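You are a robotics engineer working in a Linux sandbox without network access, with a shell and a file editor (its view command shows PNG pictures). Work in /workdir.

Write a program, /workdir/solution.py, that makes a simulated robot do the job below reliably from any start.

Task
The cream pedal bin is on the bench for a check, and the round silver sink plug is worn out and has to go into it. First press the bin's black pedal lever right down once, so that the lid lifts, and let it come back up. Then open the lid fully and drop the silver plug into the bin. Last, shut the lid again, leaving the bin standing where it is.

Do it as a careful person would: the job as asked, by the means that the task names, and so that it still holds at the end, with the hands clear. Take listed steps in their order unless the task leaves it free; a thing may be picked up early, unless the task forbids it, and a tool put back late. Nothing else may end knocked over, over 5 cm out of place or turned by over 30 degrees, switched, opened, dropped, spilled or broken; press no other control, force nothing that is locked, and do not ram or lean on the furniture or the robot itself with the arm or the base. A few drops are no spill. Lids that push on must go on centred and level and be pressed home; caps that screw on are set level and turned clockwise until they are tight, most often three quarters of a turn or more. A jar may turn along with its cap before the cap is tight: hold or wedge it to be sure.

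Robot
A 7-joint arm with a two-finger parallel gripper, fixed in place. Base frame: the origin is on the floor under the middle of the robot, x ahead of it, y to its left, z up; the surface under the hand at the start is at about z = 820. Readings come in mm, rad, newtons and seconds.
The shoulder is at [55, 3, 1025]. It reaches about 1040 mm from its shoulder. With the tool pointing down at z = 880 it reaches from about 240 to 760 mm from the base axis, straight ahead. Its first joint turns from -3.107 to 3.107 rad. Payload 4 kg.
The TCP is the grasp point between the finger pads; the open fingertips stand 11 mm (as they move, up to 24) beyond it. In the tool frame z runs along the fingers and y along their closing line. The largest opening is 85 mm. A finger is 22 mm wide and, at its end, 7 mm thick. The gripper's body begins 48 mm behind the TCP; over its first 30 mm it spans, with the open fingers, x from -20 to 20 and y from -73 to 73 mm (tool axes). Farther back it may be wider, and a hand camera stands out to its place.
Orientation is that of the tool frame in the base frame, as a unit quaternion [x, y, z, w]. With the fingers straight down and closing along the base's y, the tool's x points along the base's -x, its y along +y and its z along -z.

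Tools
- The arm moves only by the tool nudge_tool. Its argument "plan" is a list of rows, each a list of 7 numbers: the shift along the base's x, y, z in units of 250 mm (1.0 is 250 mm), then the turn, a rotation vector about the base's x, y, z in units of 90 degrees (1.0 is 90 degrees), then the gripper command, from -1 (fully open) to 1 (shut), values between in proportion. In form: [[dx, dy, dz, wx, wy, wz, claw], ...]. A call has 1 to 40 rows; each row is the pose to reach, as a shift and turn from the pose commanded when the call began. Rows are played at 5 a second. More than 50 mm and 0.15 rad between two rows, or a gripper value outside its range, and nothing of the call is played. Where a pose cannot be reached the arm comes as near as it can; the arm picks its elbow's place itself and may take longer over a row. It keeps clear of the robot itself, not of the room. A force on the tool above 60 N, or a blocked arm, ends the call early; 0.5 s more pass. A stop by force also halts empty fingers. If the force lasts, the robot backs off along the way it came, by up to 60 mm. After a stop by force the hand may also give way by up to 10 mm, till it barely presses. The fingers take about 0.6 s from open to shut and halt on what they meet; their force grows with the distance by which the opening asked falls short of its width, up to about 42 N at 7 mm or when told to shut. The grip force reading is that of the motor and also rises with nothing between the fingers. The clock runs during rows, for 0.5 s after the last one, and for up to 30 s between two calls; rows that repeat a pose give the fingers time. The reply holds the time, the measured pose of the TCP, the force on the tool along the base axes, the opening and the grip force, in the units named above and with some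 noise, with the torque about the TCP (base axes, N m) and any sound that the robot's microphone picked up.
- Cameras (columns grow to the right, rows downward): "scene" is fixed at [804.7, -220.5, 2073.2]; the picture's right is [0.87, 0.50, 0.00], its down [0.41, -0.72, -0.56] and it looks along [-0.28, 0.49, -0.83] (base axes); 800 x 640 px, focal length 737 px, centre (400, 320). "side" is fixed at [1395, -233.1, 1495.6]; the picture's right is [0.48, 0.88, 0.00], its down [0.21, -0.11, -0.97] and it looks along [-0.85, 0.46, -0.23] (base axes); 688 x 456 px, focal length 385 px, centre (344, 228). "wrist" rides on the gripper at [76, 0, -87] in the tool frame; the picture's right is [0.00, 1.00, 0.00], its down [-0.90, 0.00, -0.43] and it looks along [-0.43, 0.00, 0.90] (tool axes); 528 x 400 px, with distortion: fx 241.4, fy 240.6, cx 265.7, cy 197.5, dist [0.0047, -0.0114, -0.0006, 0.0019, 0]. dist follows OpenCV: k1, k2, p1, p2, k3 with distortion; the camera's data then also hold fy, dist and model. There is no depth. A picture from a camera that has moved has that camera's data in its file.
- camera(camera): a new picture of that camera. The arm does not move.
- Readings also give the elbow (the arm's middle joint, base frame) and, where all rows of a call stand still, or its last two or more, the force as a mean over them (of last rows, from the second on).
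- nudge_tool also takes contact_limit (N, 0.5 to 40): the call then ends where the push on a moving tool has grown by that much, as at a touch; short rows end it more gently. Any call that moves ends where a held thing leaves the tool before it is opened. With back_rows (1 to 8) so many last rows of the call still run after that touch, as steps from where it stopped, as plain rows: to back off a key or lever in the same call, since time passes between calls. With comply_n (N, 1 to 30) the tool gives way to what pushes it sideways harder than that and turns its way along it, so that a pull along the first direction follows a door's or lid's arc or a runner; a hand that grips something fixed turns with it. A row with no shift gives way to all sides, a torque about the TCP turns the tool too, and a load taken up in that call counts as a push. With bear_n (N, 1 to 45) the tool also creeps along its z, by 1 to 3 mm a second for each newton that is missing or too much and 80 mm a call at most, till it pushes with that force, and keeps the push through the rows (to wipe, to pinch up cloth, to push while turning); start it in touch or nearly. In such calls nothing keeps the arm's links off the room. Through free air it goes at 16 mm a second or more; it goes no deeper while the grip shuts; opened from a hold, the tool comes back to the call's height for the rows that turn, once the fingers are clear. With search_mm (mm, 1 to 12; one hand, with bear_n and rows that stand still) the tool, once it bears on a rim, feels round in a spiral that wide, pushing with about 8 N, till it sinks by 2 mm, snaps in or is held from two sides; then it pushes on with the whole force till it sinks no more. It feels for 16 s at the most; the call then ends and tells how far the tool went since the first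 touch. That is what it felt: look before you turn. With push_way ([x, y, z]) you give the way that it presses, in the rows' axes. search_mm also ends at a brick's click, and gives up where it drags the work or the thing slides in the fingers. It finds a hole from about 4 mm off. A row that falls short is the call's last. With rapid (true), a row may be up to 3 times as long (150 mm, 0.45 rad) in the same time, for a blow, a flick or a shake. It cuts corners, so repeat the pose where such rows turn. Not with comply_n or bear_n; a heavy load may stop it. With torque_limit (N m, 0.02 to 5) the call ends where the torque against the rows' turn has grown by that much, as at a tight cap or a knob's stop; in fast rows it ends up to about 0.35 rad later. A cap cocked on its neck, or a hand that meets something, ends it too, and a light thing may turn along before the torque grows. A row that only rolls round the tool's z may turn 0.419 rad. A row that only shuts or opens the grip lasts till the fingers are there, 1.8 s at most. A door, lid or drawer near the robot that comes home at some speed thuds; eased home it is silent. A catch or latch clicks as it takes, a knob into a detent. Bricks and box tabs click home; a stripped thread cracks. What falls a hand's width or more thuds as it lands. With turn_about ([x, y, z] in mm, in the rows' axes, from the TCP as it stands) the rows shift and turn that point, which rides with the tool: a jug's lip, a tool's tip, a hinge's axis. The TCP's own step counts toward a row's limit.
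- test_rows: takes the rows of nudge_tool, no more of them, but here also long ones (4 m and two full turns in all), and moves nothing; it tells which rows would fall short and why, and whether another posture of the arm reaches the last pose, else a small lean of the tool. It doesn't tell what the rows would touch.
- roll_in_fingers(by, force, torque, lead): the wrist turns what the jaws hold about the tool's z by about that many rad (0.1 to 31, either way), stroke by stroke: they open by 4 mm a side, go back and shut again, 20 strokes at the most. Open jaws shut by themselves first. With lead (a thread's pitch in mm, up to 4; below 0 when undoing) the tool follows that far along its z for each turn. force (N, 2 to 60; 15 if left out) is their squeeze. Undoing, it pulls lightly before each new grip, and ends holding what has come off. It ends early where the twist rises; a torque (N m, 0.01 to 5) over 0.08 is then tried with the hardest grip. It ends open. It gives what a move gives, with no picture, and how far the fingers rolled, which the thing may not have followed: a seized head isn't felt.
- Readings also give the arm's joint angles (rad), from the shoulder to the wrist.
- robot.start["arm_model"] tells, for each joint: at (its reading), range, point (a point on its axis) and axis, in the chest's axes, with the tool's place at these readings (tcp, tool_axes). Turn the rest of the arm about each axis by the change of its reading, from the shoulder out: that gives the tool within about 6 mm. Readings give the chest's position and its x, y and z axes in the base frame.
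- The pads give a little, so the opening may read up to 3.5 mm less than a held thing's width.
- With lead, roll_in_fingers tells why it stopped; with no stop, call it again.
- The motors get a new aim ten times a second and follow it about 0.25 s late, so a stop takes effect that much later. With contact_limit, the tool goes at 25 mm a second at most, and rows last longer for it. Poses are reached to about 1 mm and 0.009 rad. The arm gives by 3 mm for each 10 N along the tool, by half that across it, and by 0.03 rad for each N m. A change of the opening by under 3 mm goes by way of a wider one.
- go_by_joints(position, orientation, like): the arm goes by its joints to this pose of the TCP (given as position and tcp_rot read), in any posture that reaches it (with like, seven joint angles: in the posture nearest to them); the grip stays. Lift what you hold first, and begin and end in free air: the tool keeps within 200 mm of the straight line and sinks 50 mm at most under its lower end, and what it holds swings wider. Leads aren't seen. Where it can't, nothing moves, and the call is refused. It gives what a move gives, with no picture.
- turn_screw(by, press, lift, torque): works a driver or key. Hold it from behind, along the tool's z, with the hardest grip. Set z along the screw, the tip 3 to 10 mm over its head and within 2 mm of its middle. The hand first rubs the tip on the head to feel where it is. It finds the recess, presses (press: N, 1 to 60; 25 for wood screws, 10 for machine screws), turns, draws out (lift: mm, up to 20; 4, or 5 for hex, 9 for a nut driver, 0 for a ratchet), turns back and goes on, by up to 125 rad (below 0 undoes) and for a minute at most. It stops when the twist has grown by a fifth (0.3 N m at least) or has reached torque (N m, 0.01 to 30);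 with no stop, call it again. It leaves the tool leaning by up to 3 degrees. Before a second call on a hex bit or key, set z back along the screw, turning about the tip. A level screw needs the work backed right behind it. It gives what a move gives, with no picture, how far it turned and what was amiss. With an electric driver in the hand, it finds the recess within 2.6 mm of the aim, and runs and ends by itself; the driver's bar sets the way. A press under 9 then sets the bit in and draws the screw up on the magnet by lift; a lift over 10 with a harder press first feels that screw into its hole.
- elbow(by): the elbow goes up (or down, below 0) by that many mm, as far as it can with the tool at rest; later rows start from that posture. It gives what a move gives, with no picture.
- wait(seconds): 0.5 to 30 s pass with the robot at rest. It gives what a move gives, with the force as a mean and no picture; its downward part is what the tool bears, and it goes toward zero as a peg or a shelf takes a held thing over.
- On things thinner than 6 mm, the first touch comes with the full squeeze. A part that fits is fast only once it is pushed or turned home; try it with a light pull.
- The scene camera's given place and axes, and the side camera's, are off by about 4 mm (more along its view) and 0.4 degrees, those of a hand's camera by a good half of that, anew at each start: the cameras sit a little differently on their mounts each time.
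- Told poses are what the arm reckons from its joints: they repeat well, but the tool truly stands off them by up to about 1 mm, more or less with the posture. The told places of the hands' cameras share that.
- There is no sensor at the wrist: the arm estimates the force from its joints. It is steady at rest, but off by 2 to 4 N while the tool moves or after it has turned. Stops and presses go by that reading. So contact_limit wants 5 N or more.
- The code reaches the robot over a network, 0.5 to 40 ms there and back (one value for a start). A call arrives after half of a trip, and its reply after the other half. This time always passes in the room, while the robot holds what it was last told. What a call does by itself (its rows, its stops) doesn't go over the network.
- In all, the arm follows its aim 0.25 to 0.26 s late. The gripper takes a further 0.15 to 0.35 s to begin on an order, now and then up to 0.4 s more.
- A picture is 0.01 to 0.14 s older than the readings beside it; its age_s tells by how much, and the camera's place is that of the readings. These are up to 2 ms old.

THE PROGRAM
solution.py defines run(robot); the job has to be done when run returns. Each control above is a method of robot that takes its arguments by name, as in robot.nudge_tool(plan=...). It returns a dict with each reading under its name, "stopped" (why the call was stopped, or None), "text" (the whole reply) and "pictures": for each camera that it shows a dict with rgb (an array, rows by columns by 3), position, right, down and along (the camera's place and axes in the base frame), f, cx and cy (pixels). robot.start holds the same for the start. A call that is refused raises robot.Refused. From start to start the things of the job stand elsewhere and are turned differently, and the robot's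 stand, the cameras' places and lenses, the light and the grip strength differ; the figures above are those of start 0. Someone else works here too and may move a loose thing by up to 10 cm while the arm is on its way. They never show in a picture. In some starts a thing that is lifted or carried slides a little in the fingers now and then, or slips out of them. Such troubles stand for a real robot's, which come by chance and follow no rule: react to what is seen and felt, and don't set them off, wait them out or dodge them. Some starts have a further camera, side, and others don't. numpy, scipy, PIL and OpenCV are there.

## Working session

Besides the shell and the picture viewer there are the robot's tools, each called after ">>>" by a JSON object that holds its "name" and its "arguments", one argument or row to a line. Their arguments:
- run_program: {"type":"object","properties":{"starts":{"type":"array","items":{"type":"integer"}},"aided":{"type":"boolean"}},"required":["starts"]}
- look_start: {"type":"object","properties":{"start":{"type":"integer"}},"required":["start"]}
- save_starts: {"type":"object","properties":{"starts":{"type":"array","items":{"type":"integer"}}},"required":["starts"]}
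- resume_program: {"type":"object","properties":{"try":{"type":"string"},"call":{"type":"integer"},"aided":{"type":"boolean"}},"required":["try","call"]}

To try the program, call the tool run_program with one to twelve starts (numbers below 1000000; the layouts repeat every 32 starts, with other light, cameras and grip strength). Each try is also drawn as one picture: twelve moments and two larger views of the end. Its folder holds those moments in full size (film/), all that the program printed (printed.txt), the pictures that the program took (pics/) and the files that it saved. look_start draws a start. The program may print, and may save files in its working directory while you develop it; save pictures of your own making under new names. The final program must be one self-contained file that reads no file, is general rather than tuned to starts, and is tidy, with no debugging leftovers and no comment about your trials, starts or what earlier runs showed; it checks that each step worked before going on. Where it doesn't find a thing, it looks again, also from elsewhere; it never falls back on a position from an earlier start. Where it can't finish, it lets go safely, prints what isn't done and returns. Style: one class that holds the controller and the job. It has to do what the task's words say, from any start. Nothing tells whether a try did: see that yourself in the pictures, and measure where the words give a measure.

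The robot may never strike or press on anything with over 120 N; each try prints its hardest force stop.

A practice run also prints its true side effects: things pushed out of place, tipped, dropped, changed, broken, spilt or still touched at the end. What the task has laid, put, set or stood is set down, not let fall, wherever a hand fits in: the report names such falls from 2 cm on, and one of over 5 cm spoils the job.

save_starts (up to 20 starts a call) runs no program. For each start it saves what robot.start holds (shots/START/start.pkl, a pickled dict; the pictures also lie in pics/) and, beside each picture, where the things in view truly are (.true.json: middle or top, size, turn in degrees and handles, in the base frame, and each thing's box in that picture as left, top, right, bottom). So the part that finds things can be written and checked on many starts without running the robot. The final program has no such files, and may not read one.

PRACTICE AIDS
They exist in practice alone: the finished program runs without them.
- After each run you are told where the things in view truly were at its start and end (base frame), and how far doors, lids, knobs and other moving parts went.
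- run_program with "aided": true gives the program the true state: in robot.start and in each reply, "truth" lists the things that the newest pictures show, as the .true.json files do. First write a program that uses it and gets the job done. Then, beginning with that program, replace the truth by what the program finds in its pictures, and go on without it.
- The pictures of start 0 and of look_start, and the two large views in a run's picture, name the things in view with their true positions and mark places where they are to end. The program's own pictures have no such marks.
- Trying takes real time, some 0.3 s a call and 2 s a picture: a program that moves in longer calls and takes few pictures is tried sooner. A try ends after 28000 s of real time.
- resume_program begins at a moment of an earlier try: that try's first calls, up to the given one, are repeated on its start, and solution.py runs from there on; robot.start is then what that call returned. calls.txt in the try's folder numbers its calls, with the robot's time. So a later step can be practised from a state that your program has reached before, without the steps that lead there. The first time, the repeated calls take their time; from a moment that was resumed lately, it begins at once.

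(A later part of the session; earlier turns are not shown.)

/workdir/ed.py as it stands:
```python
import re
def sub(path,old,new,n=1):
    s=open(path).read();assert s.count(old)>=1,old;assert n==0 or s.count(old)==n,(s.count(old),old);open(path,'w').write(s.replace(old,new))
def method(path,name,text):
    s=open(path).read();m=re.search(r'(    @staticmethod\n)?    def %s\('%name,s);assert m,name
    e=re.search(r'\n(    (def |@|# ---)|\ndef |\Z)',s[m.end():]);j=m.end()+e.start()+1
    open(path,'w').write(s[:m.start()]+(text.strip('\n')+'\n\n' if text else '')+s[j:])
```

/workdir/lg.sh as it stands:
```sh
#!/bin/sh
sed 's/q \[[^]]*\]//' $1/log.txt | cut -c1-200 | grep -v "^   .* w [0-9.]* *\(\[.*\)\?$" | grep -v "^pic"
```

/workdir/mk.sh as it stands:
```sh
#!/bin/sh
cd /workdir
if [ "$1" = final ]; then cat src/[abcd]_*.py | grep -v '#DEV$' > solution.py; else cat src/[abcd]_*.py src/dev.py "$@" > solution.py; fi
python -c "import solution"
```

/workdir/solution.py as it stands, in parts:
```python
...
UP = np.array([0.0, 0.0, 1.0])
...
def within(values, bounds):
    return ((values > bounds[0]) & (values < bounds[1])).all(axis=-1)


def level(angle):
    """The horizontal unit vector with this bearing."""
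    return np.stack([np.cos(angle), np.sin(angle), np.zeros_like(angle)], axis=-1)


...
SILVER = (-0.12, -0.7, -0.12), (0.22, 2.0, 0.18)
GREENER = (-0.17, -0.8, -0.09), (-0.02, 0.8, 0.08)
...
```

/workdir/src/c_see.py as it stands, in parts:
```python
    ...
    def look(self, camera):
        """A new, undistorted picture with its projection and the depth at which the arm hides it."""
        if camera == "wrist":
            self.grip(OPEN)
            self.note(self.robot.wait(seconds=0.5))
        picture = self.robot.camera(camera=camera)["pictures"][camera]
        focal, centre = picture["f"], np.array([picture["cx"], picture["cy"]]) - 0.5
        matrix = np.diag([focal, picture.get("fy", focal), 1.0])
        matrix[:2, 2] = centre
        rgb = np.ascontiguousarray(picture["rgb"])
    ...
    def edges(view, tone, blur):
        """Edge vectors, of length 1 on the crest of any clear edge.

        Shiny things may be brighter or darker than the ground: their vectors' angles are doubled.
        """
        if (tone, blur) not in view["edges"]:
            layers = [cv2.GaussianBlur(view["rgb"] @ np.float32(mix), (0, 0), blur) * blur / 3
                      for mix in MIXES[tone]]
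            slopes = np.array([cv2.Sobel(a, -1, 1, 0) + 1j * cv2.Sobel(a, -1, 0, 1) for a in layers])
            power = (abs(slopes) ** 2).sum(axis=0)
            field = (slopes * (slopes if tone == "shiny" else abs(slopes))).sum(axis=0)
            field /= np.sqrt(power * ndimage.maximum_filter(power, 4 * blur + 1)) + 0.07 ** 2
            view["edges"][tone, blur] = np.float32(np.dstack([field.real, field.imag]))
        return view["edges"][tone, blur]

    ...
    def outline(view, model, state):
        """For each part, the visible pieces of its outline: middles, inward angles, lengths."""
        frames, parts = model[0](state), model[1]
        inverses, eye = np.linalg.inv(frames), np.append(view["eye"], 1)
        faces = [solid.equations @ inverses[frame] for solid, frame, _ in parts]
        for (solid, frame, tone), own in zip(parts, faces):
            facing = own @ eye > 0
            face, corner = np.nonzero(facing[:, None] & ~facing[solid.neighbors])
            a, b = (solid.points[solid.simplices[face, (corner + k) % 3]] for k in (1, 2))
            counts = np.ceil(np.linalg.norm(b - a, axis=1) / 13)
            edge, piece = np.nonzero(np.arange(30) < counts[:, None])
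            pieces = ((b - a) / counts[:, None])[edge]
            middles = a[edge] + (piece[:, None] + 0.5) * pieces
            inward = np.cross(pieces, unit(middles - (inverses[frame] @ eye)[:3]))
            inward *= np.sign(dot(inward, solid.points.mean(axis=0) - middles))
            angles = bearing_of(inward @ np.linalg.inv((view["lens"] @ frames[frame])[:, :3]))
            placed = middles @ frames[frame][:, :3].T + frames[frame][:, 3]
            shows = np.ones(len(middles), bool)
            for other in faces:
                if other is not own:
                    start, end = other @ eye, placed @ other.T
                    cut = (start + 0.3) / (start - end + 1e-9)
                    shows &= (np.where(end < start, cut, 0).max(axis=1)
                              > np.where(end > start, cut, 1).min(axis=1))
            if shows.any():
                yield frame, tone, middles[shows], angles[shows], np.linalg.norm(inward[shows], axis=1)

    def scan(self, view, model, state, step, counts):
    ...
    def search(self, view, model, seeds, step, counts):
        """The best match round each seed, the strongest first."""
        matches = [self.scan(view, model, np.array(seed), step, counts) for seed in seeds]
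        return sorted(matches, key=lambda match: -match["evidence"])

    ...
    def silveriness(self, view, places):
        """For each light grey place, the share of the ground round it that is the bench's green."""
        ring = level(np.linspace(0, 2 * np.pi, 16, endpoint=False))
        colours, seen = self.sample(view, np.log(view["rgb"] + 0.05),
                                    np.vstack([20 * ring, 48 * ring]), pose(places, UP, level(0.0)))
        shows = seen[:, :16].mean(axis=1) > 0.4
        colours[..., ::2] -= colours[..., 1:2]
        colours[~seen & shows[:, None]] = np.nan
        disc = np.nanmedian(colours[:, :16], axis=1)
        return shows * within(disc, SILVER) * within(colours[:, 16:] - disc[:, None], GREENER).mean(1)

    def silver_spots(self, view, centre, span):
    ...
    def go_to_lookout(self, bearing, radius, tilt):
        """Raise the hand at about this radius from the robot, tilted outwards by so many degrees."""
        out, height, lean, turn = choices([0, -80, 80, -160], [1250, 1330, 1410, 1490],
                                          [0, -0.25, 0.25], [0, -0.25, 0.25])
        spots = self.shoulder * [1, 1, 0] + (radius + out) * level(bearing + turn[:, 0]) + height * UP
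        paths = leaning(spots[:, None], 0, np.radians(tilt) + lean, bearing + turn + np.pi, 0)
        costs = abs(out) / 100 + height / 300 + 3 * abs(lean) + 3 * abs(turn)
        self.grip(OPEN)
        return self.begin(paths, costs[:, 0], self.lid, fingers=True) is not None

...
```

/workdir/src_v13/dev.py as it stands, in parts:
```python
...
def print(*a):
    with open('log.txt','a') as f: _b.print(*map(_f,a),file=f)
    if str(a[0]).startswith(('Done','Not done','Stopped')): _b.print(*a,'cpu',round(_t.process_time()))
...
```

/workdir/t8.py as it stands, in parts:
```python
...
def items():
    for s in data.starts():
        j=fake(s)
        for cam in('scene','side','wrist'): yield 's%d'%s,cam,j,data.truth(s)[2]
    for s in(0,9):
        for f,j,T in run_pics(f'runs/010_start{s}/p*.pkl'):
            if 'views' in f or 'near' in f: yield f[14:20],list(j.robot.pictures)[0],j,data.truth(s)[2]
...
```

```bash
cd /workdir && python - <<'E'
from ed import *
c='src/c_see.py'
sub(c,'"""A new, undistorted picture with its projection and the depth at which the arm hides it."""','"""A new, undistorted picture, its projection, and the depth at which the arm hides it."""')
sub(c,'''            slopes = np.array([cv2.Sobel(a, -1, 1, 0) + 1j * cv2.Sobel(a, -1, 0, 1) for a in layers])
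''','''            slopes = np.array([cv2.Sobel(layer, -1, 1, 0) + 1j * cv2.Sobel(layer, -1, 0, 1)
                               for layer in layers])
''')
sub(c,'''                yield frame, tone, middles[shows], angles[shows], np.linalg.norm(inward[shows], axis=1)
''','''                lengths = np.linalg.norm(inward[shows], axis=1)
                yield frame, tone, middles[shows], angles[shows], lengths
''')
sub(c,'''        return shows * within(disc, SILVER) * within(colours[:, 16:] - disc[:, None], GREENER).mean(1)
''','''        on_bench = within(colours[:, 16:] - disc[:, None], GREENER).mean(axis=1)
        return shows * within(disc, SILVER) * on_bench
''')
sub(c,'"""Raise the hand at about this radius from the robot, tilted outwards by so many degrees."""','"""Raise the hand at about this radius from the robot, tilted out by so many degrees."""')
sub(c,'''        spots = self.shoulder * [1, 1, 0] + (radius + out) * level(bearing + turn[:, 0]) + height * UP
''','''        foot = self.shoulder * [1, 1, 0]
        spots = foot + (radius + out) * level(bearing + turn[:, 0]) + height * UP
''')
E
sh mk.sh final; awk 'length>100{print FILENAME": "FNR": "$0}' solution.py; sh mk.sh; cat sm.sh
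```

```text
#!/bin/sh
for d in "$@"; do echo "== $d pics $(grep -c ^pic $d/log.txt) choices $(grep -c ^choice $d/log.txt)"; sh lg.sh $d | grep -E "STOP|thud|short|NOT|^carry|^inside|^tread|Stopped|Not done" | cut -c1-170; done
```

>>> {"name": "run_program", "arguments": {
  "starts": [130,133,141,142,143,144,145,147]
}}

```text
start 130: the program ran to its end; ended at 163 s after 71 calls; force stops 0; side effects: none; picture: runs/019_start130/film.png
truly, at the start (base frame, mm): pedal middle [504.0, 146.0, 859.0], turned to -0.0 degrees (shut 0.0, open 6.0); pedal bin lid middle [645.0, 97.0, 1183.0], turned to -0.0 degrees (shut 0.0, open 94.0); plug middle [526.0, 352.0, 833.0], turned 86.0 degrees; pedal bin middle [646.0, 97.0, 992.0], turned -109.0 degrees; weed killer sachet middle [555.0, -250.0, 823.0], turned 13.0 degrees; weed killer sachet middle [680.0, -245.0, 823.0], turned 7.0 degrees; sponge middle [550.0, -375.0, 836.0]; rubber stamp middle [675.0, -365.0, 859.0], turned -90.0 degrees; spares drawer middle [412.0, -32.0, 701.0], slid to 0.0 (shut 0.0, open 340.0)
truly, at the end (base frame, mm): pedal middle [504.0, 146.0, 859.0], turned to -0.0 degrees (shut 0.0, open 6.0); pedal bin lid middle [645.0, 97.0, 1183.0], turned to -0.0 degrees (shut 0.0, open 94.0); plug middle [646.0, 96.0, 857.0], turned 51.0 degrees; pedal bin middle [646.0, 97.0, 992.0], turned -109.0 degrees
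truly, parts that move: pedal turns from 0 (shut) to 6 (open) degrees: -0 at the start, -0 to 6.5 on the way, -0 at the end; pedal bin lid turns from 0 (shut) to 94 (open) degrees: -0 at the start, -0 to 94 on the way, -0 at the end; spares drawer slides from 0 (shut) to 340 (open) mm: 0 at the start, 0 to 0 on the way, 0 at the end; check scale tare button slides from 0 (shut) to 2 (open) mm: -0 at the start, -0 to -0 on the way, -0 at the end; emergency stop slides from 0 (shut) to 8 (open) mm: 0 at the start, 0 to 0 on the way, 0 at the end; belt direction switch turns from 0 (shut) to 60 (open) degrees: 0 at the start, 0 to 0 on the way, 0 at the end; belt stop button slides from 0 (shut) to 4 (open) mm: -0 at the start, -0 to -0 on the way, -0 at the end; count reset button slides from 0 (shut) to 4 (open) mm: -0 at the start, -0 to -0 on the way, -0 at the end
Done. cpu 22

start 133: the program ran to its end; ended at 155 s after 72 calls; force stops 0; side effects: none; picture: runs/019_start133/film.png
truly, at the start (base frame, mm): pedal middle [640.0, 255.0, 859.0], turned to -0.0 degrees (shut 0.0, open 6.0); pedal bin lid middle [748.0, 153.0, 1183.0], turned to -0.0 degrees (shut 0.0, open 94.0); plug middle [307.0, 365.0, 833.0], turned 0.0 degrees; pedal bin middle [749.0, 152.0, 992.0], turned -133.0 degrees; weed killer sachet middle [605.0, -225.0, 823.0], turned 13.0 degrees; weed killer sachet middle [730.0, -220.0, 823.0], turned 7.0 degrees; sponge middle [600.0, -350.0, 836.0]; rubber stamp middle [725.0, -340.0, 859.0], turned -90.0 degrees; tool drawer middle [462.0, -212.0, 701.0], slid to 0.0 (shut 0.0, open 340.0)
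truly, at the end (base frame, mm): pedal middle [640.0, 255.0, 859.0], turned to -0.0 degrees (shut 0.0, open 6.0); pedal bin lid middle [748.0, 153.0, 1183.0], turned to -0.0 degrees (shut 0.0, open 94.0); plug middle [748.0, 149.0, 857.0], turned -47.0 degrees; pedal bin middle [749.0, 152.0, 992.0], turned -133.0 degrees
truly, parts that move: pedal turns from 0 (shut) to 6 (open) degrees: -0 at the start, -0 to 6.5 on the way, -0 at the end; pedal bin lid turns from 0 (shut) to 94 (open) degrees: -0 at the start, -0 to 94 on the way, -0 at the end; tool drawer slides from 0 (shut) to 340 (open) mm: 0 at the start, 0 to 0 on the way, 0 at the end; spares drawer slides from 0 (shut) to 340 (open) mm: 0 at the start, 0 to 0 on the way, 0 at the end; check scale tare button slides from 0 (shut) to 2 (open) mm: -0 at the start, -0 to -0 on the way, -0 at the end
Done. cpu 19

start 141: the program ran to its end; ended at 191 s after 99 calls; force stops 0; side effects: none; picture: runs/019_start141/film.png
truly, at the start (base frame, mm): pedal middle [335.0, 546.0, 859.0], turned to -0.0 degrees (shut 0.0, open 6.0); pedal bin lid middle [479.0, 583.0, 1183.0], turned to -0.0 degrees (shut 0.0, open 94.0); plug middle [137.0, 509.0, 833.0], turned -41.0 degrees; pedal bin middle [480.0, 583.0, 992.0], turned -76.0 degrees
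truly, at the end (base frame, mm): pedal middle [335.0, 546.0, 859.0], turned to -0.0 degrees (shut 0.0, open 6.0); pedal bin lid middle [479.0, 583.0, 1183.0], turned to -0.0 degrees (shut 0.0, open 94.0); plug middle [479.0, 584.0, 857.0], turned -54.0 degrees; pedal bin middle [480.0, 583.0, 992.0], turned -76.0 degrees
truly, parts that move: pedal turns from 0 (shut) to 6 (open) degrees: -0 at the start, -0 to 6.5 on the way, -0 at the end; pedal bin lid turns from 0 (shut) to 94 (open) degrees: -0 at the start, -0 to 94 on the way, -0 at the end; spares drawer slides from 0 (shut) to 340 (open) mm: 0 at the start, 0 to 0 on the way, 0 at the end; check scale tare button slides from 0 (shut) to 2 (open) mm: -0 at the start, -0 to -0 on the way, -0 at the end
Done. cpu 28

start 142: the program ran to its end; ended at 164 s after 82 calls; force stops 0; side effects: none; picture: runs/019_start142/film.png
truly, at the start (base frame, mm): pedal middle [361.0, -452.0, 859.0], turned to -0.0 degrees (shut 0.0, open 6.0); pedal bin lid middle [308.0, -591.0, 1183.0], turned to -0.0 degrees (shut 0.0, open 94.0); plug middle [334.0, -194.0, 833.0], turned -57.0 degrees; pedal bin middle [308.0, -592.0, 992.0], turned 159.0 degrees
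truly, at the end (base frame, mm): pedal middle [361.0, -452.0, 859.0], turned to -0.0 degrees (shut 0.0, open 6.0); pedal bin lid middle [308.0, -591.0, 1183.0], turned to -0.0 degrees (shut 0.0, open 94.0); plug middle [303.0, -594.0, 857.0], turned -65.0 degrees; pedal bin middle [308.0, -592.0, 992.0], turned 159.0 degrees
truly, parts that move: pedal turns from 0 (shut) to 6 (open) degrees: -0 at the start, -0 to 6.5 on the way, -0 at the end; pedal bin lid turns from 0 (shut) to 94 (open) degrees: -0 at the start, -0 to 94 on the way, -0 at the end; check scale tare button slides from 0 (shut) to 2 (open) mm: -0 at the start, -0 to -0 on the way, -0 at the end; spares drawer slides from 0 (shut) to 340 (open) mm: 0 at the start, 0 to 0 on the way, 0 at the end
Done. cpu 26

start 143: the program ran to its end; ended at 151 s after 73 calls; force stops 0; side effects: none; picture: runs/019_start143/film.png
truly, at the start (base frame, mm): pedal middle [705.0, -274.0, 859.0], turned to -0.0 degrees (shut 0.0, open 6.0); pedal bin lid middle [793.0, -154.0, 1183.0], turned to -0.0 degrees (shut 0.0, open 94.0); plug middle [667.0, 221.0, 833.0], turned 168.0 degrees; pedal bin middle [794.0, -153.0, 992.0], turned -36.0 degrees
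truly, at the end (base frame, mm): pedal middle [705.0, -274.0, 859.0], turned to -0.0 degrees (shut 0.0, open 6.0); pedal bin lid middle [794.0, -154.0, 1183.0], turned to -0.0 degrees (shut 0.0, open 94.0); plug middle [792.0, -151.0, 857.0], turned 125.0 degrees; pedal bin middle [794.0, -153.0, 992.0], turned -36.0 degrees
truly, parts that move: pedal turns from 0 (shut) to 6 (open) degrees: -0 at the start, -0 to 6.5 on the way, -0 at the end; pedal bin lid turns from 0 (shut) to 94 (open) degrees: -0 at the start, -0 to 94 on the way, -0 at the end; tool drawer slides from 0 (shut) to 340 (open) mm: 0 at the start, 0 to 0 on the way, 0 at the end; spares drawer slides from 0 (shut) to 340 (open) mm: 0 at the start, 0 to 0 on the way, 0 at the end; check scale tare button slides from 0 (shut) to 2 (open) mm: -0 at the start, -0 to -0 on the way, -0 at the end
Done. cpu 20

start 144: the program ran to its end; ended at 171 s after 83 calls; force stops 0; side effects: none; picture: runs/019_start144/film.png
truly, at the start (base frame, mm): pedal middle [659.0, 225.0, 859.0], turned to -0.0 degrees (shut 0.0, open 6.0); pedal bin lid middle [776.0, 133.0, 1183.0], turned to -0.0 degrees (shut 0.0, open 94.0); plug middle [474.0, 315.0, 833.0], turned 37.0 degrees; pedal bin middle [777.0, 132.0, 992.0], turned -128.0 degrees; weed killer sachet middle [655.0, -221.0, 823.0], turned 13.0 degrees; sponge middle [650.0, -346.0, 836.0]; weed killer sachet middle [780.0, -216.0, 823.0], turned 7.0 degrees
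truly, at the end (base frame, mm): pedal middle [659.0, 225.0, 859.0], turned to -0.0 degrees (shut 0.0, open 6.0); pedal bin lid middle [776.0, 133.0, 1183.0], turned to -0.0 degrees (shut 0.0, open 94.0); plug middle [776.0, 133.0, 857.0], turned 11.0 degrees; pedal bin middle [777.0, 132.0, 992.0], turned -128.0 degrees
truly, parts that move: pedal turns from 0 (shut) to 6 (open) degrees: -0 at the start, -0 to 6.5 on the way, -0 at the end; pedal bin lid turns from 0 (shut) to 94 (open) degrees: -0 at the start, -0 to 94 on the way, -0 at the end; spares drawer slides from 0 (shut) to 340 (open) mm: 0 at the start, 0 to 0 on the way, 0 at the end; check scale tare button slides from 0 (shut) to 2 (open) mm: -0 at the start, -0 to -0 on the way, -0 at the end
Done. cpu 24

start 145: the program ran to its end; ended at 156 s after 72 calls; force stops 0; side effects: none; picture: runs/019_start145/film.png
truly, at the start (base frame, mm): pedal middle [658.0, 56.0, 859.0], turned to -0.0 degrees (shut 0.0, open 6.0); pedal bin lid middle [704.0, -86.0, 1183.0], turned to -0.0 degrees (shut 0.0, open 94.0); plug middle [298.0, 105.0, 833.0], turned 1.0 degrees; pedal bin middle [704.0, -87.0, 992.0], turned -162.0 degrees; spares drawer middle [412.0, 68.0, 701.0], slid to 0.0 (shut 0.0, open 340.0)
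truly, at the end (base frame, mm): pedal middle [658.0, 56.0, 859.0], turned to -0.0 degrees (shut 0.0, open 6.0); pedal bin lid middle [704.0, -86.0, 1183.0], turned to -0.0 degrees (shut 0.0, open 94.0); plug middle [698.0, -79.0, 857.0], turned -39.0 degrees; pedal bin middle [704.0, -87.0, 992.0], turned -162.0 degrees
truly, parts that move: pedal turns from 0 (shut) to 6 (open) degrees: -0 at the start, -0 to 6.5 on the way, -0 at the end; pedal bin lid turns from 0 (shut) to 94 (open) degrees: -0 at the start, -0 to 94 on the way, -0 at the end; spares drawer slides from 0 (shut) to 340 (open) mm: 0 at the start, 0 to 0 on the way, 0 at the end; check scale tare button slides from 0 (shut) to 2 (open) mm: -0 at the start, -0 to -0 on the way, -0 at the end
Done. cpu 21

start 147: the program ran to its end; ended at 155 s after 72 calls; force stops 0; side effects: none; picture: runs/019_start147/film.png
truly, at the start (base frame, mm): pedal middle [621.0, -231.0, 859.0], turned to -0.0 degrees (shut 0.0, open 6.0); pedal bin lid middle [732.0, -330.0, 1183.0], turned to -0.0 degrees (shut 0.0, open 94.0); plug middle [810.0, 240.0, 833.0], turned -86.0 degrees; pedal bin middle [733.0, -331.0, 992.0], turned -132.0 degrees
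truly, at the end (base frame, mm): pedal middle [621.0, -231.0, 859.0], turned to -0.0 degrees (shut 0.0, open 6.0); pedal bin lid middle [732.0, -330.0, 1183.0], turned to -0.0 degrees (shut 0.0, open 94.0); plug middle [731.0, -329.0, 857.0], turned -146.0 degrees; pedal bin middle [733.0, -331.0, 992.0], turned -132.0 degrees
truly, parts that move: pedal turns from 0 (shut) to 6 (open) degrees: -0 at the start, -0 to 6.5 on the way, -0 at the end; pedal bin lid turns from 0 (shut) to 94 (open) degrees: -0 at the start, -0 to 94 on the way, -0 at the end; spares drawer slides from 0 (shut) to 340 (open) mm: 0 at the start, 0 to 0 on the way, 0 at the end; check scale tare button slides from 0 (shut) to 2 (open) mm: -0 at the start, -0 to -0 on the way, -0 at the end; emergency stop slides from 0 (shut) to 8 (open) mm: 0 at the start, 0 to 0 on the way, 0 at the end; belt stop button slides from 0 (shut) to 4 (open) mm: -0 at the start, -0 to -0 on the way, -0 at the end; count reset button slides from 0 (shut) to 4 (open) mm: -0 at the start, -0 to -0 on the way, -0 at the end; belt start button slides from 0 (shut) to 4 (open) mm: -0 at the start, -0 to -0 on the way, -0 at the end
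Done. cpu 20
```

```bash
cd /workdir && sh sm.sh runs/019_*; sh mk.sh final; grep -n "print\|DEV\|truth\|open(" solution.py
```

```text
== runs/019_start130 pics 14 choices 4
tread 0.617733785680457
carry 115 296 [1.82 2.14]
   123.9 [635.7, 92.3, 1180.8] F [-1.41, 0.03, -0.39] w 46.0   thud  
   157.2 [536.8, 134.3, 1189.8] F [0.69, 2.76, 1.55] w 85.3   thud  
== runs/019_start133 pics 14 choices 4
tread 1.3177337856805025
carry 83 438 [2.38 2.45]
   120.7 [735.4, 146.3, 1177.9] F [-1.23, 1.49, 0.32] w 46.4   thud  
   149.5 [649.6, 246.5, 1200.8] F [0.23, -1.49, 3.84] w 85.1   thud  
== runs/019_start141 pics 20 choices 6
tread -1.1822662143194975
   42.7 [320.8, 541.2, 888.6] F [-1.9, -1.3, 6.6] w 0.0   thud  
   121.2 [220.5, 465.9, 923.8] F [-0.83, -1.99, -1.32] w 0.0  STOP stopped in row 8: the held thing left the tool; the commanded pose is now the measured one   
carry 63 438 [2.39 3.13]
   155.7 [469.4, 570.7, 1177.9] F [-0.41, 0.96, -0.45] w 44.8   thud  
== runs/019_start142 pics 17 choices 5
tread 0.8177337856805025
carry 99 294 [2.27 2.49]
   126.7 [301.6, -581.8, 1180.5] F [-0.46, -0.87, -1.44] w 45.9   thud  
== runs/019_start143 pics 14 choices 4
tread 0.117733785680457
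carry 60 442 [2.67 3.27]
   115.7 [776.5, -150.6, 1178.5] F [1.09, -1.14, -0.28] w 44.8   thud  
== runs/019_start144 pics 17 choices 5
tread 0.017733785680547953
carry 78 440 [2.07 2.38]
   135.6 [759.3, 129.8, 1178.1] F [4.31, 4.31, 2.42] w 45.6   thud  
== runs/019_start145 pics 14 choices 4
tread -0.7822662143195203
carry 140 296 [2.22 2.34]
   119.5 [691.5, -79.3, 1180.5] F [1.22, -0.8, -1.17] w 46.1   thud  
== runs/019_start147 pics 14 choices 4
tread -0.6822662143194975
carry 75 440 [2.12 2.48]
   116.2 [717.2, -324.4, 1178.1] F [-0.82, 1.92, 0.96] w 45.2   thud  
1075:            print(f"Stopped: {trouble}.")
1097:        print("Not done: " + ", ".join(name for name, _ in steps) + "." if steps else "Done.")
```

>>> {"name": "run_program", "arguments": {
  "starts": [20,21,22,23,24,25,26,27,28,29,30,31]
}}

```text
start 20: the program ran to its end; ended at 212 s after 112 calls; force stops 0; side effects: none; picture: runs/020_start20/film.png
truly, at the start (base frame, mm): pedal middle [424.0, 417.0, 859.0], turned to -0.0 degrees (shut 0.0, open 6.0); pedal bin lid middle [573.0, 417.0, 1183.0], turned to -0.0 degrees (shut 0.0, open 94.0); plug middle [33.0, 665.0, 833.0], turned -100.0 degrees; pedal bin middle [574.0, 417.0, 992.0], turned -90.0 degrees
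truly, at the end (base frame, mm): pedal middle [424.0, 417.0, 859.0], turned to -0.0 degrees (shut 0.0, open 6.0); pedal bin lid middle [573.0, 417.0, 1183.0], turned to -0.0 degrees (shut 0.0, open 94.0); plug middle [563.0, 413.0, 857.0], turned -126.0 degrees; pedal bin middle [574.0, 417.0, 992.0], turned -90.0 degrees
truly, parts that move: pedal turns from 0 (shut) to 6 (open) degrees: -0 at the start, -0 to 6.5 on the way, -0 at the end; pedal bin lid turns from 0 (shut) to 94 (open) degrees: -0 at the start, -0 to 94 on the way, -0 at the end; spares drawer slides from 0 (shut) to 340 (open) mm: 0 at the start, 0 to 0 on the way, 0 at the end; check scale tare button slides from 0 (shut) to 2 (open) mm: -0 at the start, -0 to -0 on the way, -0 at the end; emergency stop slides from 0 (shut) to 8 (open) mm: 0 at the start, 0 to 0 on the way, 0 at the end; belt stop button slides from 0 (shut) to 4 (open) mm: -0 at the start, -0 to -0 on the way, -0 at the end; belt start button slides from 0 (shut) to 4 (open) mm: -0 at the start, -0 to -0 on the way, -0 at the end; count reset button slides from 0 (shut) to 4 (open) mm: -0 at the start, -0 to -0 on the way, -0 at the end
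Done.

start 21: the program ran to its end; ended at 165 s after 73 calls; force stops 0; side effects: none; picture: runs/020_start21/film.png
truly, at the start (base frame, mm): pedal middle [425.0, -222.0, 859.0], turned to -0.0 degrees (shut 0.0, open 6.0); pedal bin lid middle [516.0, -340.0, 1183.0], turned to -0.0 degrees (shut 0.0, open 94.0); plug middle [656.0, 31.0, 833.0], turned -94.0 degrees; pedal bin middle [516.0, -341.0, 992.0], turned -142.0 degrees
truly, at the end (base frame, mm): pedal middle [425.0, -222.0, 859.0], turned to -0.0 degrees (shut 0.0, open 6.0); pedal bin lid middle [516.0, -340.0, 1183.0], turned to -0.0 degrees (shut 0.0, open 94.0); plug middle [514.0, -338.0, 857.0], turned -143.0 degrees; pedal bin middle [516.0, -341.0, 992.0], turned -142.0 degrees
truly, parts that move: pedal turns from 0 (shut) to 6 (open) degrees: -0 at the start, -0 to 6.5 on the way, -0 at the end; pedal bin lid turns from 0 (shut) to 94 (open) degrees: -0 at the start, -0 to 94 on the way, -0 at the end; spares drawer slides from 0 (shut) to 340 (open) mm: 0 at the start, 0 to 0 on the way, 0 at the end; check scale tare button slides from 0 (shut) to 2 (open) mm: -0 at the start, -0 to -0 on the way, -0 at the end; emergency stop slides from 0 (shut) to 8 (open) mm: 0 at the start, 0 to 0 on the way, 0 at the end
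Done.

start 22: the program ran to its end; ended at 162 s after 72 calls; force stops 0; side effects: none; picture: runs/020_start22/film.png
truly, at the start (base frame, mm): pedal middle [317.0, 432.0, 859.0], turned to -0.0 degrees (shut 0.0, open 6.0); pedal bin lid middle [447.0, 505.0, 1183.0], turned to -0.0 degrees (shut 0.0, open 94.0); plug middle [26.0, 556.0, 833.0], turned -91.0 degrees; pedal bin middle [448.0, 506.0, 992.0], turned -61.0 degrees; weed killer sachet middle [663.0, 182.0, 823.0], turned 58.0 degrees; sponge middle [747.0, 90.0, 836.0]; tool drawer middle [653.0, 141.0, 701.0], slid to 0.0 (shut 0.0, open 340.0); ink pad middle [853.0, 5.0, 828.0], turned -45.0 degrees; rubber stamp middle [829.0, 185.0, 859.0], turned -45.0 degrees; weed killer sachet middle [747.0, 274.0, 823.0], turned 52.0 degrees
truly, at the end (base frame, mm): pedal middle [317.0, 432.0, 859.0], turned to -0.0 degrees (shut 0.0, open 6.0); pedal bin lid middle [447.0, 505.0, 1183.0], turned to -0.0 degrees (shut 0.0, open 94.0); plug middle [450.0, 505.0, 857.0], turned -119.0 degrees; pedal bin middle [448.0, 506.0, 992.0], turned -61.0 degrees
truly, parts that move: pedal turns from 0 (shut) to 6 (open) degrees: -0 at the start, -0 to 6.5 on the way, -0 at the end; pedal bin lid turns from 0 (shut) to 94 (open) degrees: -0 at the start, -0 to 94 on the way, -0 at the end; tool drawer slides from 0 (shut) to 340 (open) mm: 0 at the start, 0 to 0 on the way, 0 at the end; spares drawer slides from 0 (shut) to 340 (open) mm: 0 at the start, 0 to 0 on the way, 0 at the end; check scale tare button slides from 0 (shut) to 2 (open) mm: -0 at the start, -0 to -0 on the way, -0 at the end
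Done.

start 23: the program ran to its end; ended at 97 s after 51 calls; force stops 0; side effects: none; picture: runs/020_start23/film.png
truly, at the start (base frame, mm): pedal middle [388.0, -413.0, 859.0], turned to -0.0 degrees (shut 0.0, open 6.0); pedal bin lid middle [528.0, -465.0, 1183.0], turned to -0.0 degrees (shut 0.0, open 94.0); plug middle [751.0, -314.0, 833.0], turned -34.0 degrees; pedal bin middle [529.0, -465.0, 992.0], turned -110.0 degrees
truly, at the end (base frame, mm): pedal middle [388.0, -414.0, 859.0], turned to -0.0 degrees (shut 0.0, open 6.0); pedal bin lid middle [528.0, -465.0, 1183.0], turned to -0.0 degrees (shut 0.0, open 94.0); plug middle [751.0, -314.0, 833.0], turned -34.0 degrees; pedal bin middle [529.0, -465.0, 992.0], turned -110.0 degrees
truly, parts that move: pedal turns from 0 (shut) to 6 (open) degrees: -0 at the start, -0 to 6.5 on the way, -0 at the end; pedal bin lid turns from 0 (shut) to 94 (open) degrees: -0 at the start, -0 to 68.3 on the way, -0 at the end; spares drawer slides from 0 (shut) to 340 (open) mm: 0 at the start, 0 to 0 on the way, 0 at the end; tool drawer slides from 0 (shut) to 340 (open) mm: 0 at the start, 0 to 0 on the way, 0 at the end
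Stopped: the bin cannot be made out from near by.
Not done: open the lid, drop the plug into the bin, shut the lid.

start 24: the program ran to its end; ended at 156 s after 72 calls; force stops 0; side effects: none; picture: runs/020_start24/film.png
truly, at the start (base frame, mm): pedal middle [639.0, -38.0, 859.0], turned to -0.0 degrees (shut 0.0, open 6.0); pedal bin lid middle [780.0, -87.0, 1183.0], turned to -0.0 degrees (shut 0.0, open 94.0); plug middle [641.0, 202.0, 833.0], turned 99.0 degrees; pedal bin middle [781.0, -87.0, 992.0], turned -109.0 degrees
truly, at the end (base frame, mm): pedal middle [639.0, -38.0, 859.0], turned to -0.0 degrees (shut 0.0, open 6.0); pedal bin lid middle [780.0, -87.0, 1183.0], turned to -0.0 degrees (shut 0.0, open 94.0); plug middle [782.0, -84.0, 857.0], turned 56.0 degrees; pedal bin middle [781.0, -87.0, 992.0], turned -109.0 degrees
truly, parts that move: pedal turns from 0 (shut) to 6 (open) degrees: -0 at the start, -0 to 6.5 on the way, -0 at the end; pedal bin lid turns from 0 (shut) to 94 (open) degrees: -0 at the start, -0 to 94 on the way, -0 at the end; spares drawer slides from 0 (shut) to 340 (open) mm: 0 at the start, 0 to 0 on the way, 0 at the end; check scale tare button slides from 0 (shut) to 2 (open) mm: -0 at the start, -0 to -0 on the way, -0 at the end
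Done.

start 25: the program ran to its end; ended at 153 s after 76 calls; force stops 0; side effects: none; picture: runs/020_start25/film.png
truly, at the start (base frame, mm): pedal middle [547.0, -98.0, 859.0], turned to -0.0 degrees (shut 0.0, open 6.0); pedal bin lid middle [609.0, -234.0, 1183.0], turned to -0.0 degrees (shut 0.0, open 94.0); plug middle [649.0, 63.0, 833.0], turned 179.0 degrees; pedal bin middle [609.0, -235.0, 992.0], turned -156.0 degrees; check scale tare button middle [714.0, 175.0, 839.0], slid to -0.0 (shut 0.0, open 2.0)
truly, at the end (base frame, mm): pedal middle [547.0, -98.0, 859.0], turned to -0.0 degrees (shut 0.0, open 6.0); pedal bin lid middle [609.0, -234.0, 1183.0], turned to -0.0 degrees (shut 0.0, open 94.0); plug middle [603.0, -233.0, 857.0], turned 155.0 degrees; pedal bin middle [609.0, -235.0, 992.0], turned -156.0 degrees
truly, parts that move: pedal turns from 0 (shut) to 6 (open) degrees: -0 at the start, -0 to 6.5 on the way, -0 at the end; pedal bin lid turns from 0 (shut) to 94 (open) degrees: -0 at the start, -0 to 94 on the way, -0 at the end; check scale tare button slides from 0 (shut) to 2 (open) mm: -0 at the start, -0 to -0 on the way, -0 at the end; spares drawer slides from 0 (shut) to 340 (open) mm: 0 at the start, 0 to 0 on the way, 0 at the end; emergency stop slides from 0 (shut) to 8 (open) mm: 0 at the start, 0 to 0 on the way, 0 at the end
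Done.

start 26: the program ran to its end; ended at 149 s after 72 calls; force stops 0; side effects: none; picture: runs/020_start26/film.png
truly, at the start (base frame, mm): pedal middle [417.0, -498.0, 859.0], turned to -0.0 degrees (shut 0.0, open 6.0); pedal bin lid middle [565.0, -482.0, 1183.0], turned to -0.0 degrees (shut 0.0, open 94.0); plug middle [598.0, -142.0, 833.0], turned 170.0 degrees; pedal bin middle [566.0, -482.0, 992.0], turned -84.0 degrees
truly, at the end (base frame, mm): pedal middle [417.0, -498.0, 859.0], turned to -0.0 degrees (shut 0.0, open 6.0); pedal bin lid middle [565.0, -482.0, 1183.0], turned to -0.0 degrees (shut 0.0, open 94.0); plug middle [568.0, -479.0, 857.0], turned 127.0 degrees; pedal bin middle [566.0, -482.0, 992.0], turned -84.0 degrees
truly, parts that move: pedal turns from 0 (shut) to 6 (open) degrees: -0 at the start, -0 to 6.5 on the way, -0 at the end; pedal bin lid turns from 0 (shut) to 94 (open) degrees: -0 at the start, -0 to 94 on the way, -0 at the end; spares drawer slides from 0 (shut) to 340 (open) mm: 0 at the start, 0 to 0 on the way, 0 at the end
Done.

start 27: the program ran to its end; ended at 155 s after 71 calls; force stops 0; side effects: none; picture: runs/020_start27/film.png
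truly, at the start (base frame, mm): pedal middle [559.0, 36.0, 859.0], turned to -0.0 degrees (shut 0.0, open 6.0); pedal bin lid middle [704.0, 71.0, 1183.0], turned to -0.0 degrees (shut 0.0, open 94.0); plug middle [264.0, 365.0, 833.0], turned 153.0 degrees; pedal bin middle [705.0, 71.0, 992.0], turned -76.0 degrees; check scale tare button middle [614.0, 275.0, 839.0], slid to -0.0 (shut 0.0, open 2.0); check scale middle [700.0, 330.0, 829.0], turned -90.0 degrees
truly, at the end (base frame, mm): pedal middle [559.0, 36.0, 859.0], turned to -0.0 degrees (shut 0.0, open 6.0); pedal bin lid middle [704.0, 71.0, 1183.0], turned to -0.0 degrees (shut 0.0, open 94.0); plug middle [702.0, 70.0, 857.0], turned 100.0 degrees; pedal bin middle [705.0, 71.0, 992.0], turned -77.0 degrees
truly, parts that move: pedal turns from 0 (shut) to 6 (open) degrees: -0 at the start, -0 to 6.5 on the way, -0 at the end; pedal bin lid turns from 0 (shut) to 94 (open) degrees: -0 at the start, -0 to 94 on the way, -0 at the end; check scale tare button slides from 0 (shut) to 2 (open) mm: -0 at the start, -0 to -0 on the way, -0 at the end; emergency stop slides from 0 (shut) to 8 (open) mm: 0 at the start, 0 to 0 on the way, 0 at the end
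Done.

start 28: the program ran to its end; ended at 161 s after 76 calls; force stops 0; side effects: none; picture: runs/020_start28/film.png
truly, at the start (base frame, mm): pedal middle [603.0, 164.0, 859.0], turned to -0.0 degrees (shut 0.0, open 6.0); pedal bin lid middle [745.0, 119.0, 1183.0], turned to -0.0 degrees (shut 0.0, open 94.0); plug middle [507.0, 455.0, 833.0], turned 156.0 degrees; pedal bin middle [746.0, 119.0, 992.0], turned -108.0 degrees; weed killer sachet middle [555.0, -113.0, 823.0], turned 13.0 degrees; sponge middle [550.0, -238.0, 836.0]; rubber stamp middle [675.0, -228.0, 859.0], turned -90.0 degrees; weed killer sachet middle [680.0, -108.0, 823.0], turned 7.0 degrees; ink pad middle [565.0, -373.0, 828.0], turned -90.0 degrees; weed killer sachet middle [805.0, -113.0, 823.0], turned -5.0 degrees
truly, at the end (base frame, mm): pedal middle [603.0, 164.0, 859.0], turned to -0.0 degrees (shut 0.0, open 6.0); pedal bin lid middle [745.0, 119.0, 1183.0], turned to -0.0 degrees (shut 0.0, open 94.0); plug middle [739.0, 121.0, 857.0], turned 113.0 degrees; pedal bin middle [746.0, 119.0, 992.0], turned -108.0 degrees
truly, parts that move: pedal turns from 0 (shut) to 6 (open) degrees: -0 at the start, -0 to 6.5 on the way, -0 at the end; pedal bin lid turns from 0 (shut) to 94 (open) degrees: -0 at the start, -0 to 94 on the way, -0 at the end; spares drawer slides from 0 (shut) to 340 (open) mm: 0 at the start, 0 to 0 on the way, 0 at the end; check scale tare button slides from 0 (shut) to 2 (open) mm: -0 at the start, -0 to -0 on the way, -0 at the end; emergency stop slides from 0 (shut) to 8 (open) mm: 0 at the start, 0 to 0 on the way, 0 at the end
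Done.

start 29: the program ran to its end; ended at 159 s after 71 calls; force stops 0; side effects: none; picture: runs/020_start29/film.png
truly, at the start (base frame, mm): pedal middle [109.0, -493.0, 859.0], turned to -0.0 degrees (shut 0.0, open 6.0); pedal bin lid middle [248.0, -547.0, 1183.0], turned to -0.0 degrees (shut 0.0, open 94.0); plug middle [519.0, -473.0, 833.0], turned -126.0 degrees; pedal bin middle [249.0, -547.0, 992.0], turned -111.0 degrees
truly, at the end (base frame, mm): pedal middle [109.0, -494.0, 859.0], turned to -0.0 degrees (shut 0.0, open 6.0); pedal bin lid middle [248.0, -547.0, 1183.0], turned to -0.0 degrees (shut 0.0, open 94.0); plug middle [248.0, -537.0, 857.0], turned -91.0 degrees; pedal bin middle [249.0, -547.0, 992.0], turned -111.0 degrees
truly, parts that move: pedal turns from 0 (shut) to 6 (open) degrees: -0 at the start, -0 to 6.5 on the way, -0 at the end; pedal bin lid turns from 0 (shut) to 94 (open) degrees: -0 at the start, -0 to 94 on the way, -0 at the end; spares drawer slides from 0 (shut) to 340 (open) mm: 0 at the start, 0 to 0 on the way, 0 at the end; check scale tare button slides from 0 (shut) to 2 (open) mm: -0 at the start, -0 to -0 on the way, -0 at the end
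Done.

start 30: the program ran to its end; ended at 164 s after 74 calls; force stops 0; side effects: none; picture: runs/020_start30/film.png
truly, at the start (base frame, mm): pedal middle [429.0, -421.0, 859.0], turned to -0.0 degrees (shut 0.0, open 6.0); pedal bin lid middle [578.0, -424.0, 1183.0], turned to -0.0 degrees (shut 0.0, open 94.0); plug middle [551.0, -110.0, 833.0], turned -9.0 degrees; pedal bin middle [579.0, -424.0, 992.0], turned -91.0 degrees
truly, at the end (base frame, mm): pedal middle [429.0, -421.0, 859.0], turned to -0.0 degrees (shut 0.0, open 6.0); pedal bin lid middle [578.0, -424.0, 1183.0], turned to -0.0 degrees (shut 0.0, open 94.0); plug middle [581.0, -424.0, 857.0], turned -40.0 degrees; pedal bin middle [579.0, -424.0, 992.0], turned -91.0 degrees
truly, parts that move: pedal turns from 0 (shut) to 6 (open) degrees: -0 at the start, -0 to 6.5 on the way, -0 at the end; pedal bin lid turns from 0 (shut) to 94 (open) degrees: -0 at the start, -0 to 94 on the way, -0 at the end; tool drawer slides from 0 (shut) to 340 (open) mm: 0 at the start, 0 to 0 on the way, 0 at the end; spares drawer slides from 0 (shut) to 340 (open) mm: 0 at the start, 0 to 0 on the way, 0 at the end
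Done.

start 31: the program ran to its end; ended at 181 s after 83 calls; force stops 0; side effects: none; picture: runs/020_start31/film.png
truly, at the start (base frame, mm): pedal middle [346.0, 442.0, 859.0], turned to -0.0 degrees (shut 0.0, open 6.0); pedal bin lid middle [409.0, 577.0, 1183.0], turned to -0.0 degrees (shut 0.0, open 94.0); plug middle [184.0, 731.0, 833.0], turned -35.0 degrees; pedal bin middle [409.0, 578.0, 992.0], turned -25.0 degrees
truly, at the end (base frame, mm): pedal middle [346.0, 442.0, 859.0], turned to -0.0 degrees (shut 0.0, open 6.0); pedal bin lid middle [409.0, 577.0, 1183.0], turned to -0.0 degrees (shut 0.0, open 94.0); plug middle [407.0, 570.0, 857.0], turned 18.0 degrees; pedal bin middle [410.0, 578.0, 992.0], turned -25.0 degrees
truly, parts that move: pedal turns from 0 (shut) to 6 (open) degrees: -0 at the start, -0 to 6.5 on the way, -0 at the end; pedal bin lid turns from 0 (shut) to 94 (open) degrees: -0 at the start, -0 to 94 on the way, -0 at the end; spares drawer slides from 0 (shut) to 340 (open) mm: 0 at the start, 0 to 0 on the way, 0 at the end; tool drawer slides from 0 (shut) to 340 (open) mm: 0 at the start, 0 to 0 on the way, 0 at the end; check scale tare button slides from 0 (shut) to 2 (open) mm: -0 at the start, -0 to -0 on the way, -0 at the end
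Done.
```

```bash
cd /workdir && cp solution.py final_v14.py; cp -r src src_v14; ls runs/020_start23/pics | tr '\n' ' '; cut -c1-140 runs/020_start23/calls.txt | head -60; python - <<'E'
import cv2,glob,numpy as np
fs=sorted(glob.glob('runs/020_start23/pics/*wrist.png'));ims=[]
for f in fs:
    im=cv2.imread(f);cv2.putText(im,f[-14:],(2,14),0,.5,(0,0,255));ims.append(im)
ims=ims[-9:]
while len(ims)%3: ims.append(0*ims[0])
cv2.imwrite('v/a.png',np.vstack([np.hstack(ims[i:i+3]) for i in range(0,len(ims),3)]))
E
```

```text
000_scene.json 000_scene.png 000_side.json 000_side.png 000_wrist.json 000_wrist.png 001_scene.json 001_scene.png 009_wrist.json 009_wrist.png 018_scene.json 018_scene.png 019_side.json 019_side.png 027_scene.json 027_scene.png 028_side.json 028_side.png 037_wrist.json 037_wrist.png 038_scene.json 038_scene.png 045_wrist.json 045_wrist.png 046_scene.json 046_scene.png 053_wrist.json 053_wrist.png 054_scene.json 054_scene.png 061_wrist.json 061_wrist.png 062_scene.json 062_scene.png 1 0.1 s camera
2 7.7 s go_by_joints
3 9.3 s go_by_joints
4 12.5 s go_by_joints
5 12.5 s test_rows
6 13.5 s wait
7 13.6 s camera
8 16.6 s nudge_tool
9 19.3 s nudge_tool
10 23.4 s nudge_tool
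11 24.6 s nudge_tool
12 25.7 s nudge_tool
13 26.8 s nudge_tool
14 26.8 s camera
15 27.3 s camera
16 32.8 s nudge_tool
17 38.5 s nudge_tool
18 44.2 s nudge_tool
19 46.1 s nudge_tool
20 46.1 s camera
21 46.9 s camera
22 50.1 s nudge_tool
23 52.6 s go_by_joints
24 58.6 s go_by_joints
25 60.4 s go_by_joints
26 60.4 s test_rows
27 61.4 s wait
28 61.4 s camera
29 62.2 s camera
30 68.0 s go_by_joints
31 69.5 s go_by_joints
32 70.2 s go_by_joints
33 70.2 s test_rows
34 71.2 s wait
35 71.2 s camera
36 71.9 s camera
37 78.5 s go_by_joints
38 79.3 s go_by_joints
39 80.0 s go_by_joints
40 80.0 s test_rows
41 81.0 s wait
42 81.0 s camera
43 81.7 s camera
44 88.0 s go_by_joints
45 88.8 s go_by_joints
46 89.6 s go_by_joints
47 89.6 s test_rows
48 90.6 s wait
49 90.6 s camera
50 91.1 s camera
51 97.0 s nudge_tool
```

View /workdir/v/a.png

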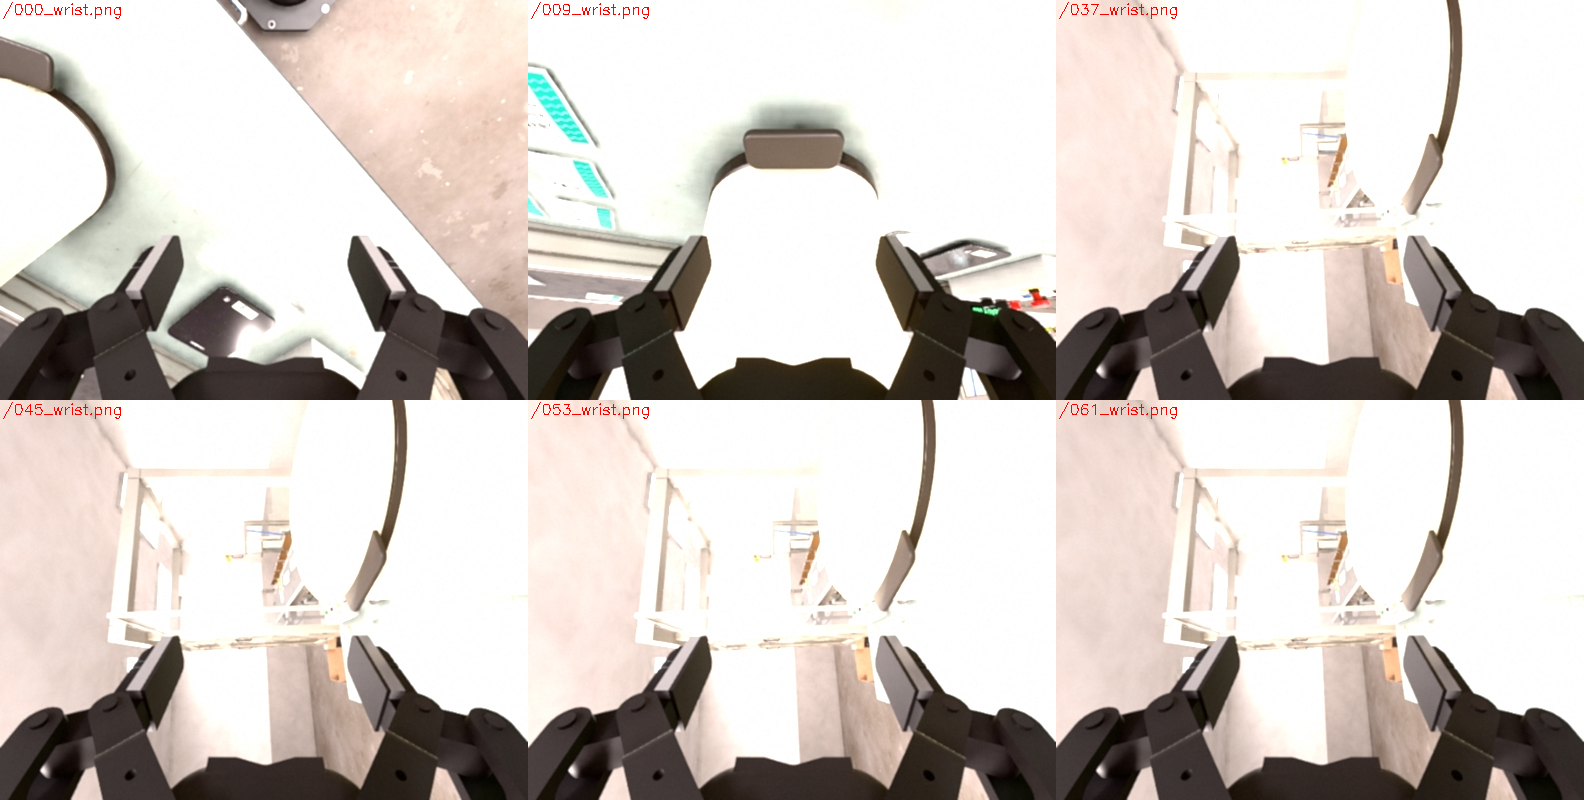

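```bash
cd /workdir && cat runs/020_start23/pics/037_wrist.json; cat > t22.py <<'E'
import cv2,glob,numpy as np,re
R={}
for f in glob.glob('shots/*/pics/000_*.png')+glob.glob('runs/0[12]*/pics/000_*.png'):
    s=int(re.search(r'(?:shots/|start)(\d+)',f).group(1));cam=f.split('_')[-1][:-4]
    if (s,cam) in R: continue
    im=cv2.imread(f);R[s,cam]=(round(float((im.max(2)>=250).mean()),2),round(float(im.mean())))
for cam in('wrist','scene','side'):
    L=[(v,s) for (s,c),v in R.items() if c==cam]
    print(cam,len(L),'sat',sorted(L)[::-1][:14]);print('   dark',sorted((v[1],s) for v,s in L)[:10],'median',np.median([v[1] for v,s in L]))
E
python t22.py; python - <<'E'
import cv2,numpy as np
a=cv2.imread('runs/020_start23/pics/000_scene.png');b=cv2.imread('runs/020_start23/pics/000_side.png')
c=np.zeros((a.shape[0],a.shape[1]+b.shape[1],3),np.uint8);c[:,:a.shape[1]]=a;c[:b.shape[0],a.shape[1]:]=b[:a.shape[0]];cv2.imwrite('v/a.png',c)
E
```

```text
{"position": [231.3, -506.0, 1271.8], "right": [-0.0882, -0.0031, -0.9961], "down": [-0.4892, 0.8712, 0.0406], "along": [0.8677, 0.4909, -0.0784], "f": 241.4, "cx": 265.7, "cy": 197.5, "fy": 240.6, "dist": [0.0047, -0.0114, -0.0006, 0.0019, 0], "model": "radial", "age_s": 0.107}wrist 90 sat [((0.5, 194), 23), ((0.12, 176), 73), ((0.1, 169), 81), ((0.09, 132), 75), ((0.07, 152), 34), ((0.06, 137), 45), ((0.05, 141), 102), ((0.04, 162), 113), ((0.04, 149), 16), ((0.04, 137), 70), ((0.03, 149), 69), ((0.03, 140), 64), ((0.03, 135), 66), ((0.03, 118), 11)]
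   dark [(94, 12), (96, 8), (100, 147), (102, 26), (103, 78), (104, 40), (106, 43), (106, 65), (108, 7), (109, 0)] median 124.5
scene 90 sat [((0.68, 222), 113), ((0.17, 160), 25), ((0.12, 165), 98), ((0.11, 170), 107), ((0.11, 156), 24), ((0.09, 150), 100), ((0.09, 133), 68), ((0.08, 159), 81), ((0.08, 148), 65), ((0.08, 140), 11), ((0.07, 161), 114), ((0.07, 160), 75), ((0.07, 149), 103), ((0.07, 142), 10)]
   dark [(113, 111), (114, 7), (115, 2), (117, 71), (121, 105), (121, 110), (122, 66), (122, 109), (123, 38), (124, 106)] median 139.0
side 90 sat [((0.24, 175), 14), ((0.22, 172), 27), ((0.2, 169), 76), ((0.19, 162), 25), ((0.17, 162), 45), ((0.16, 166), 21), ((0.16, 150), 65), ((0.15, 170), 82), ((0.14, 163), 142), ((0.14, 161), 104), ((0.13, 175), 34), ((0.13, 163), 36), ((0.13, 160), 112), ((0.12, 162), 30)]
   dark [(116, 111), (123, 75), (127, 10), (127, 19), (129, 145), (130, 28), (130, 105), (132, 71), (133, 3), (133, 17)] median 150.0
```

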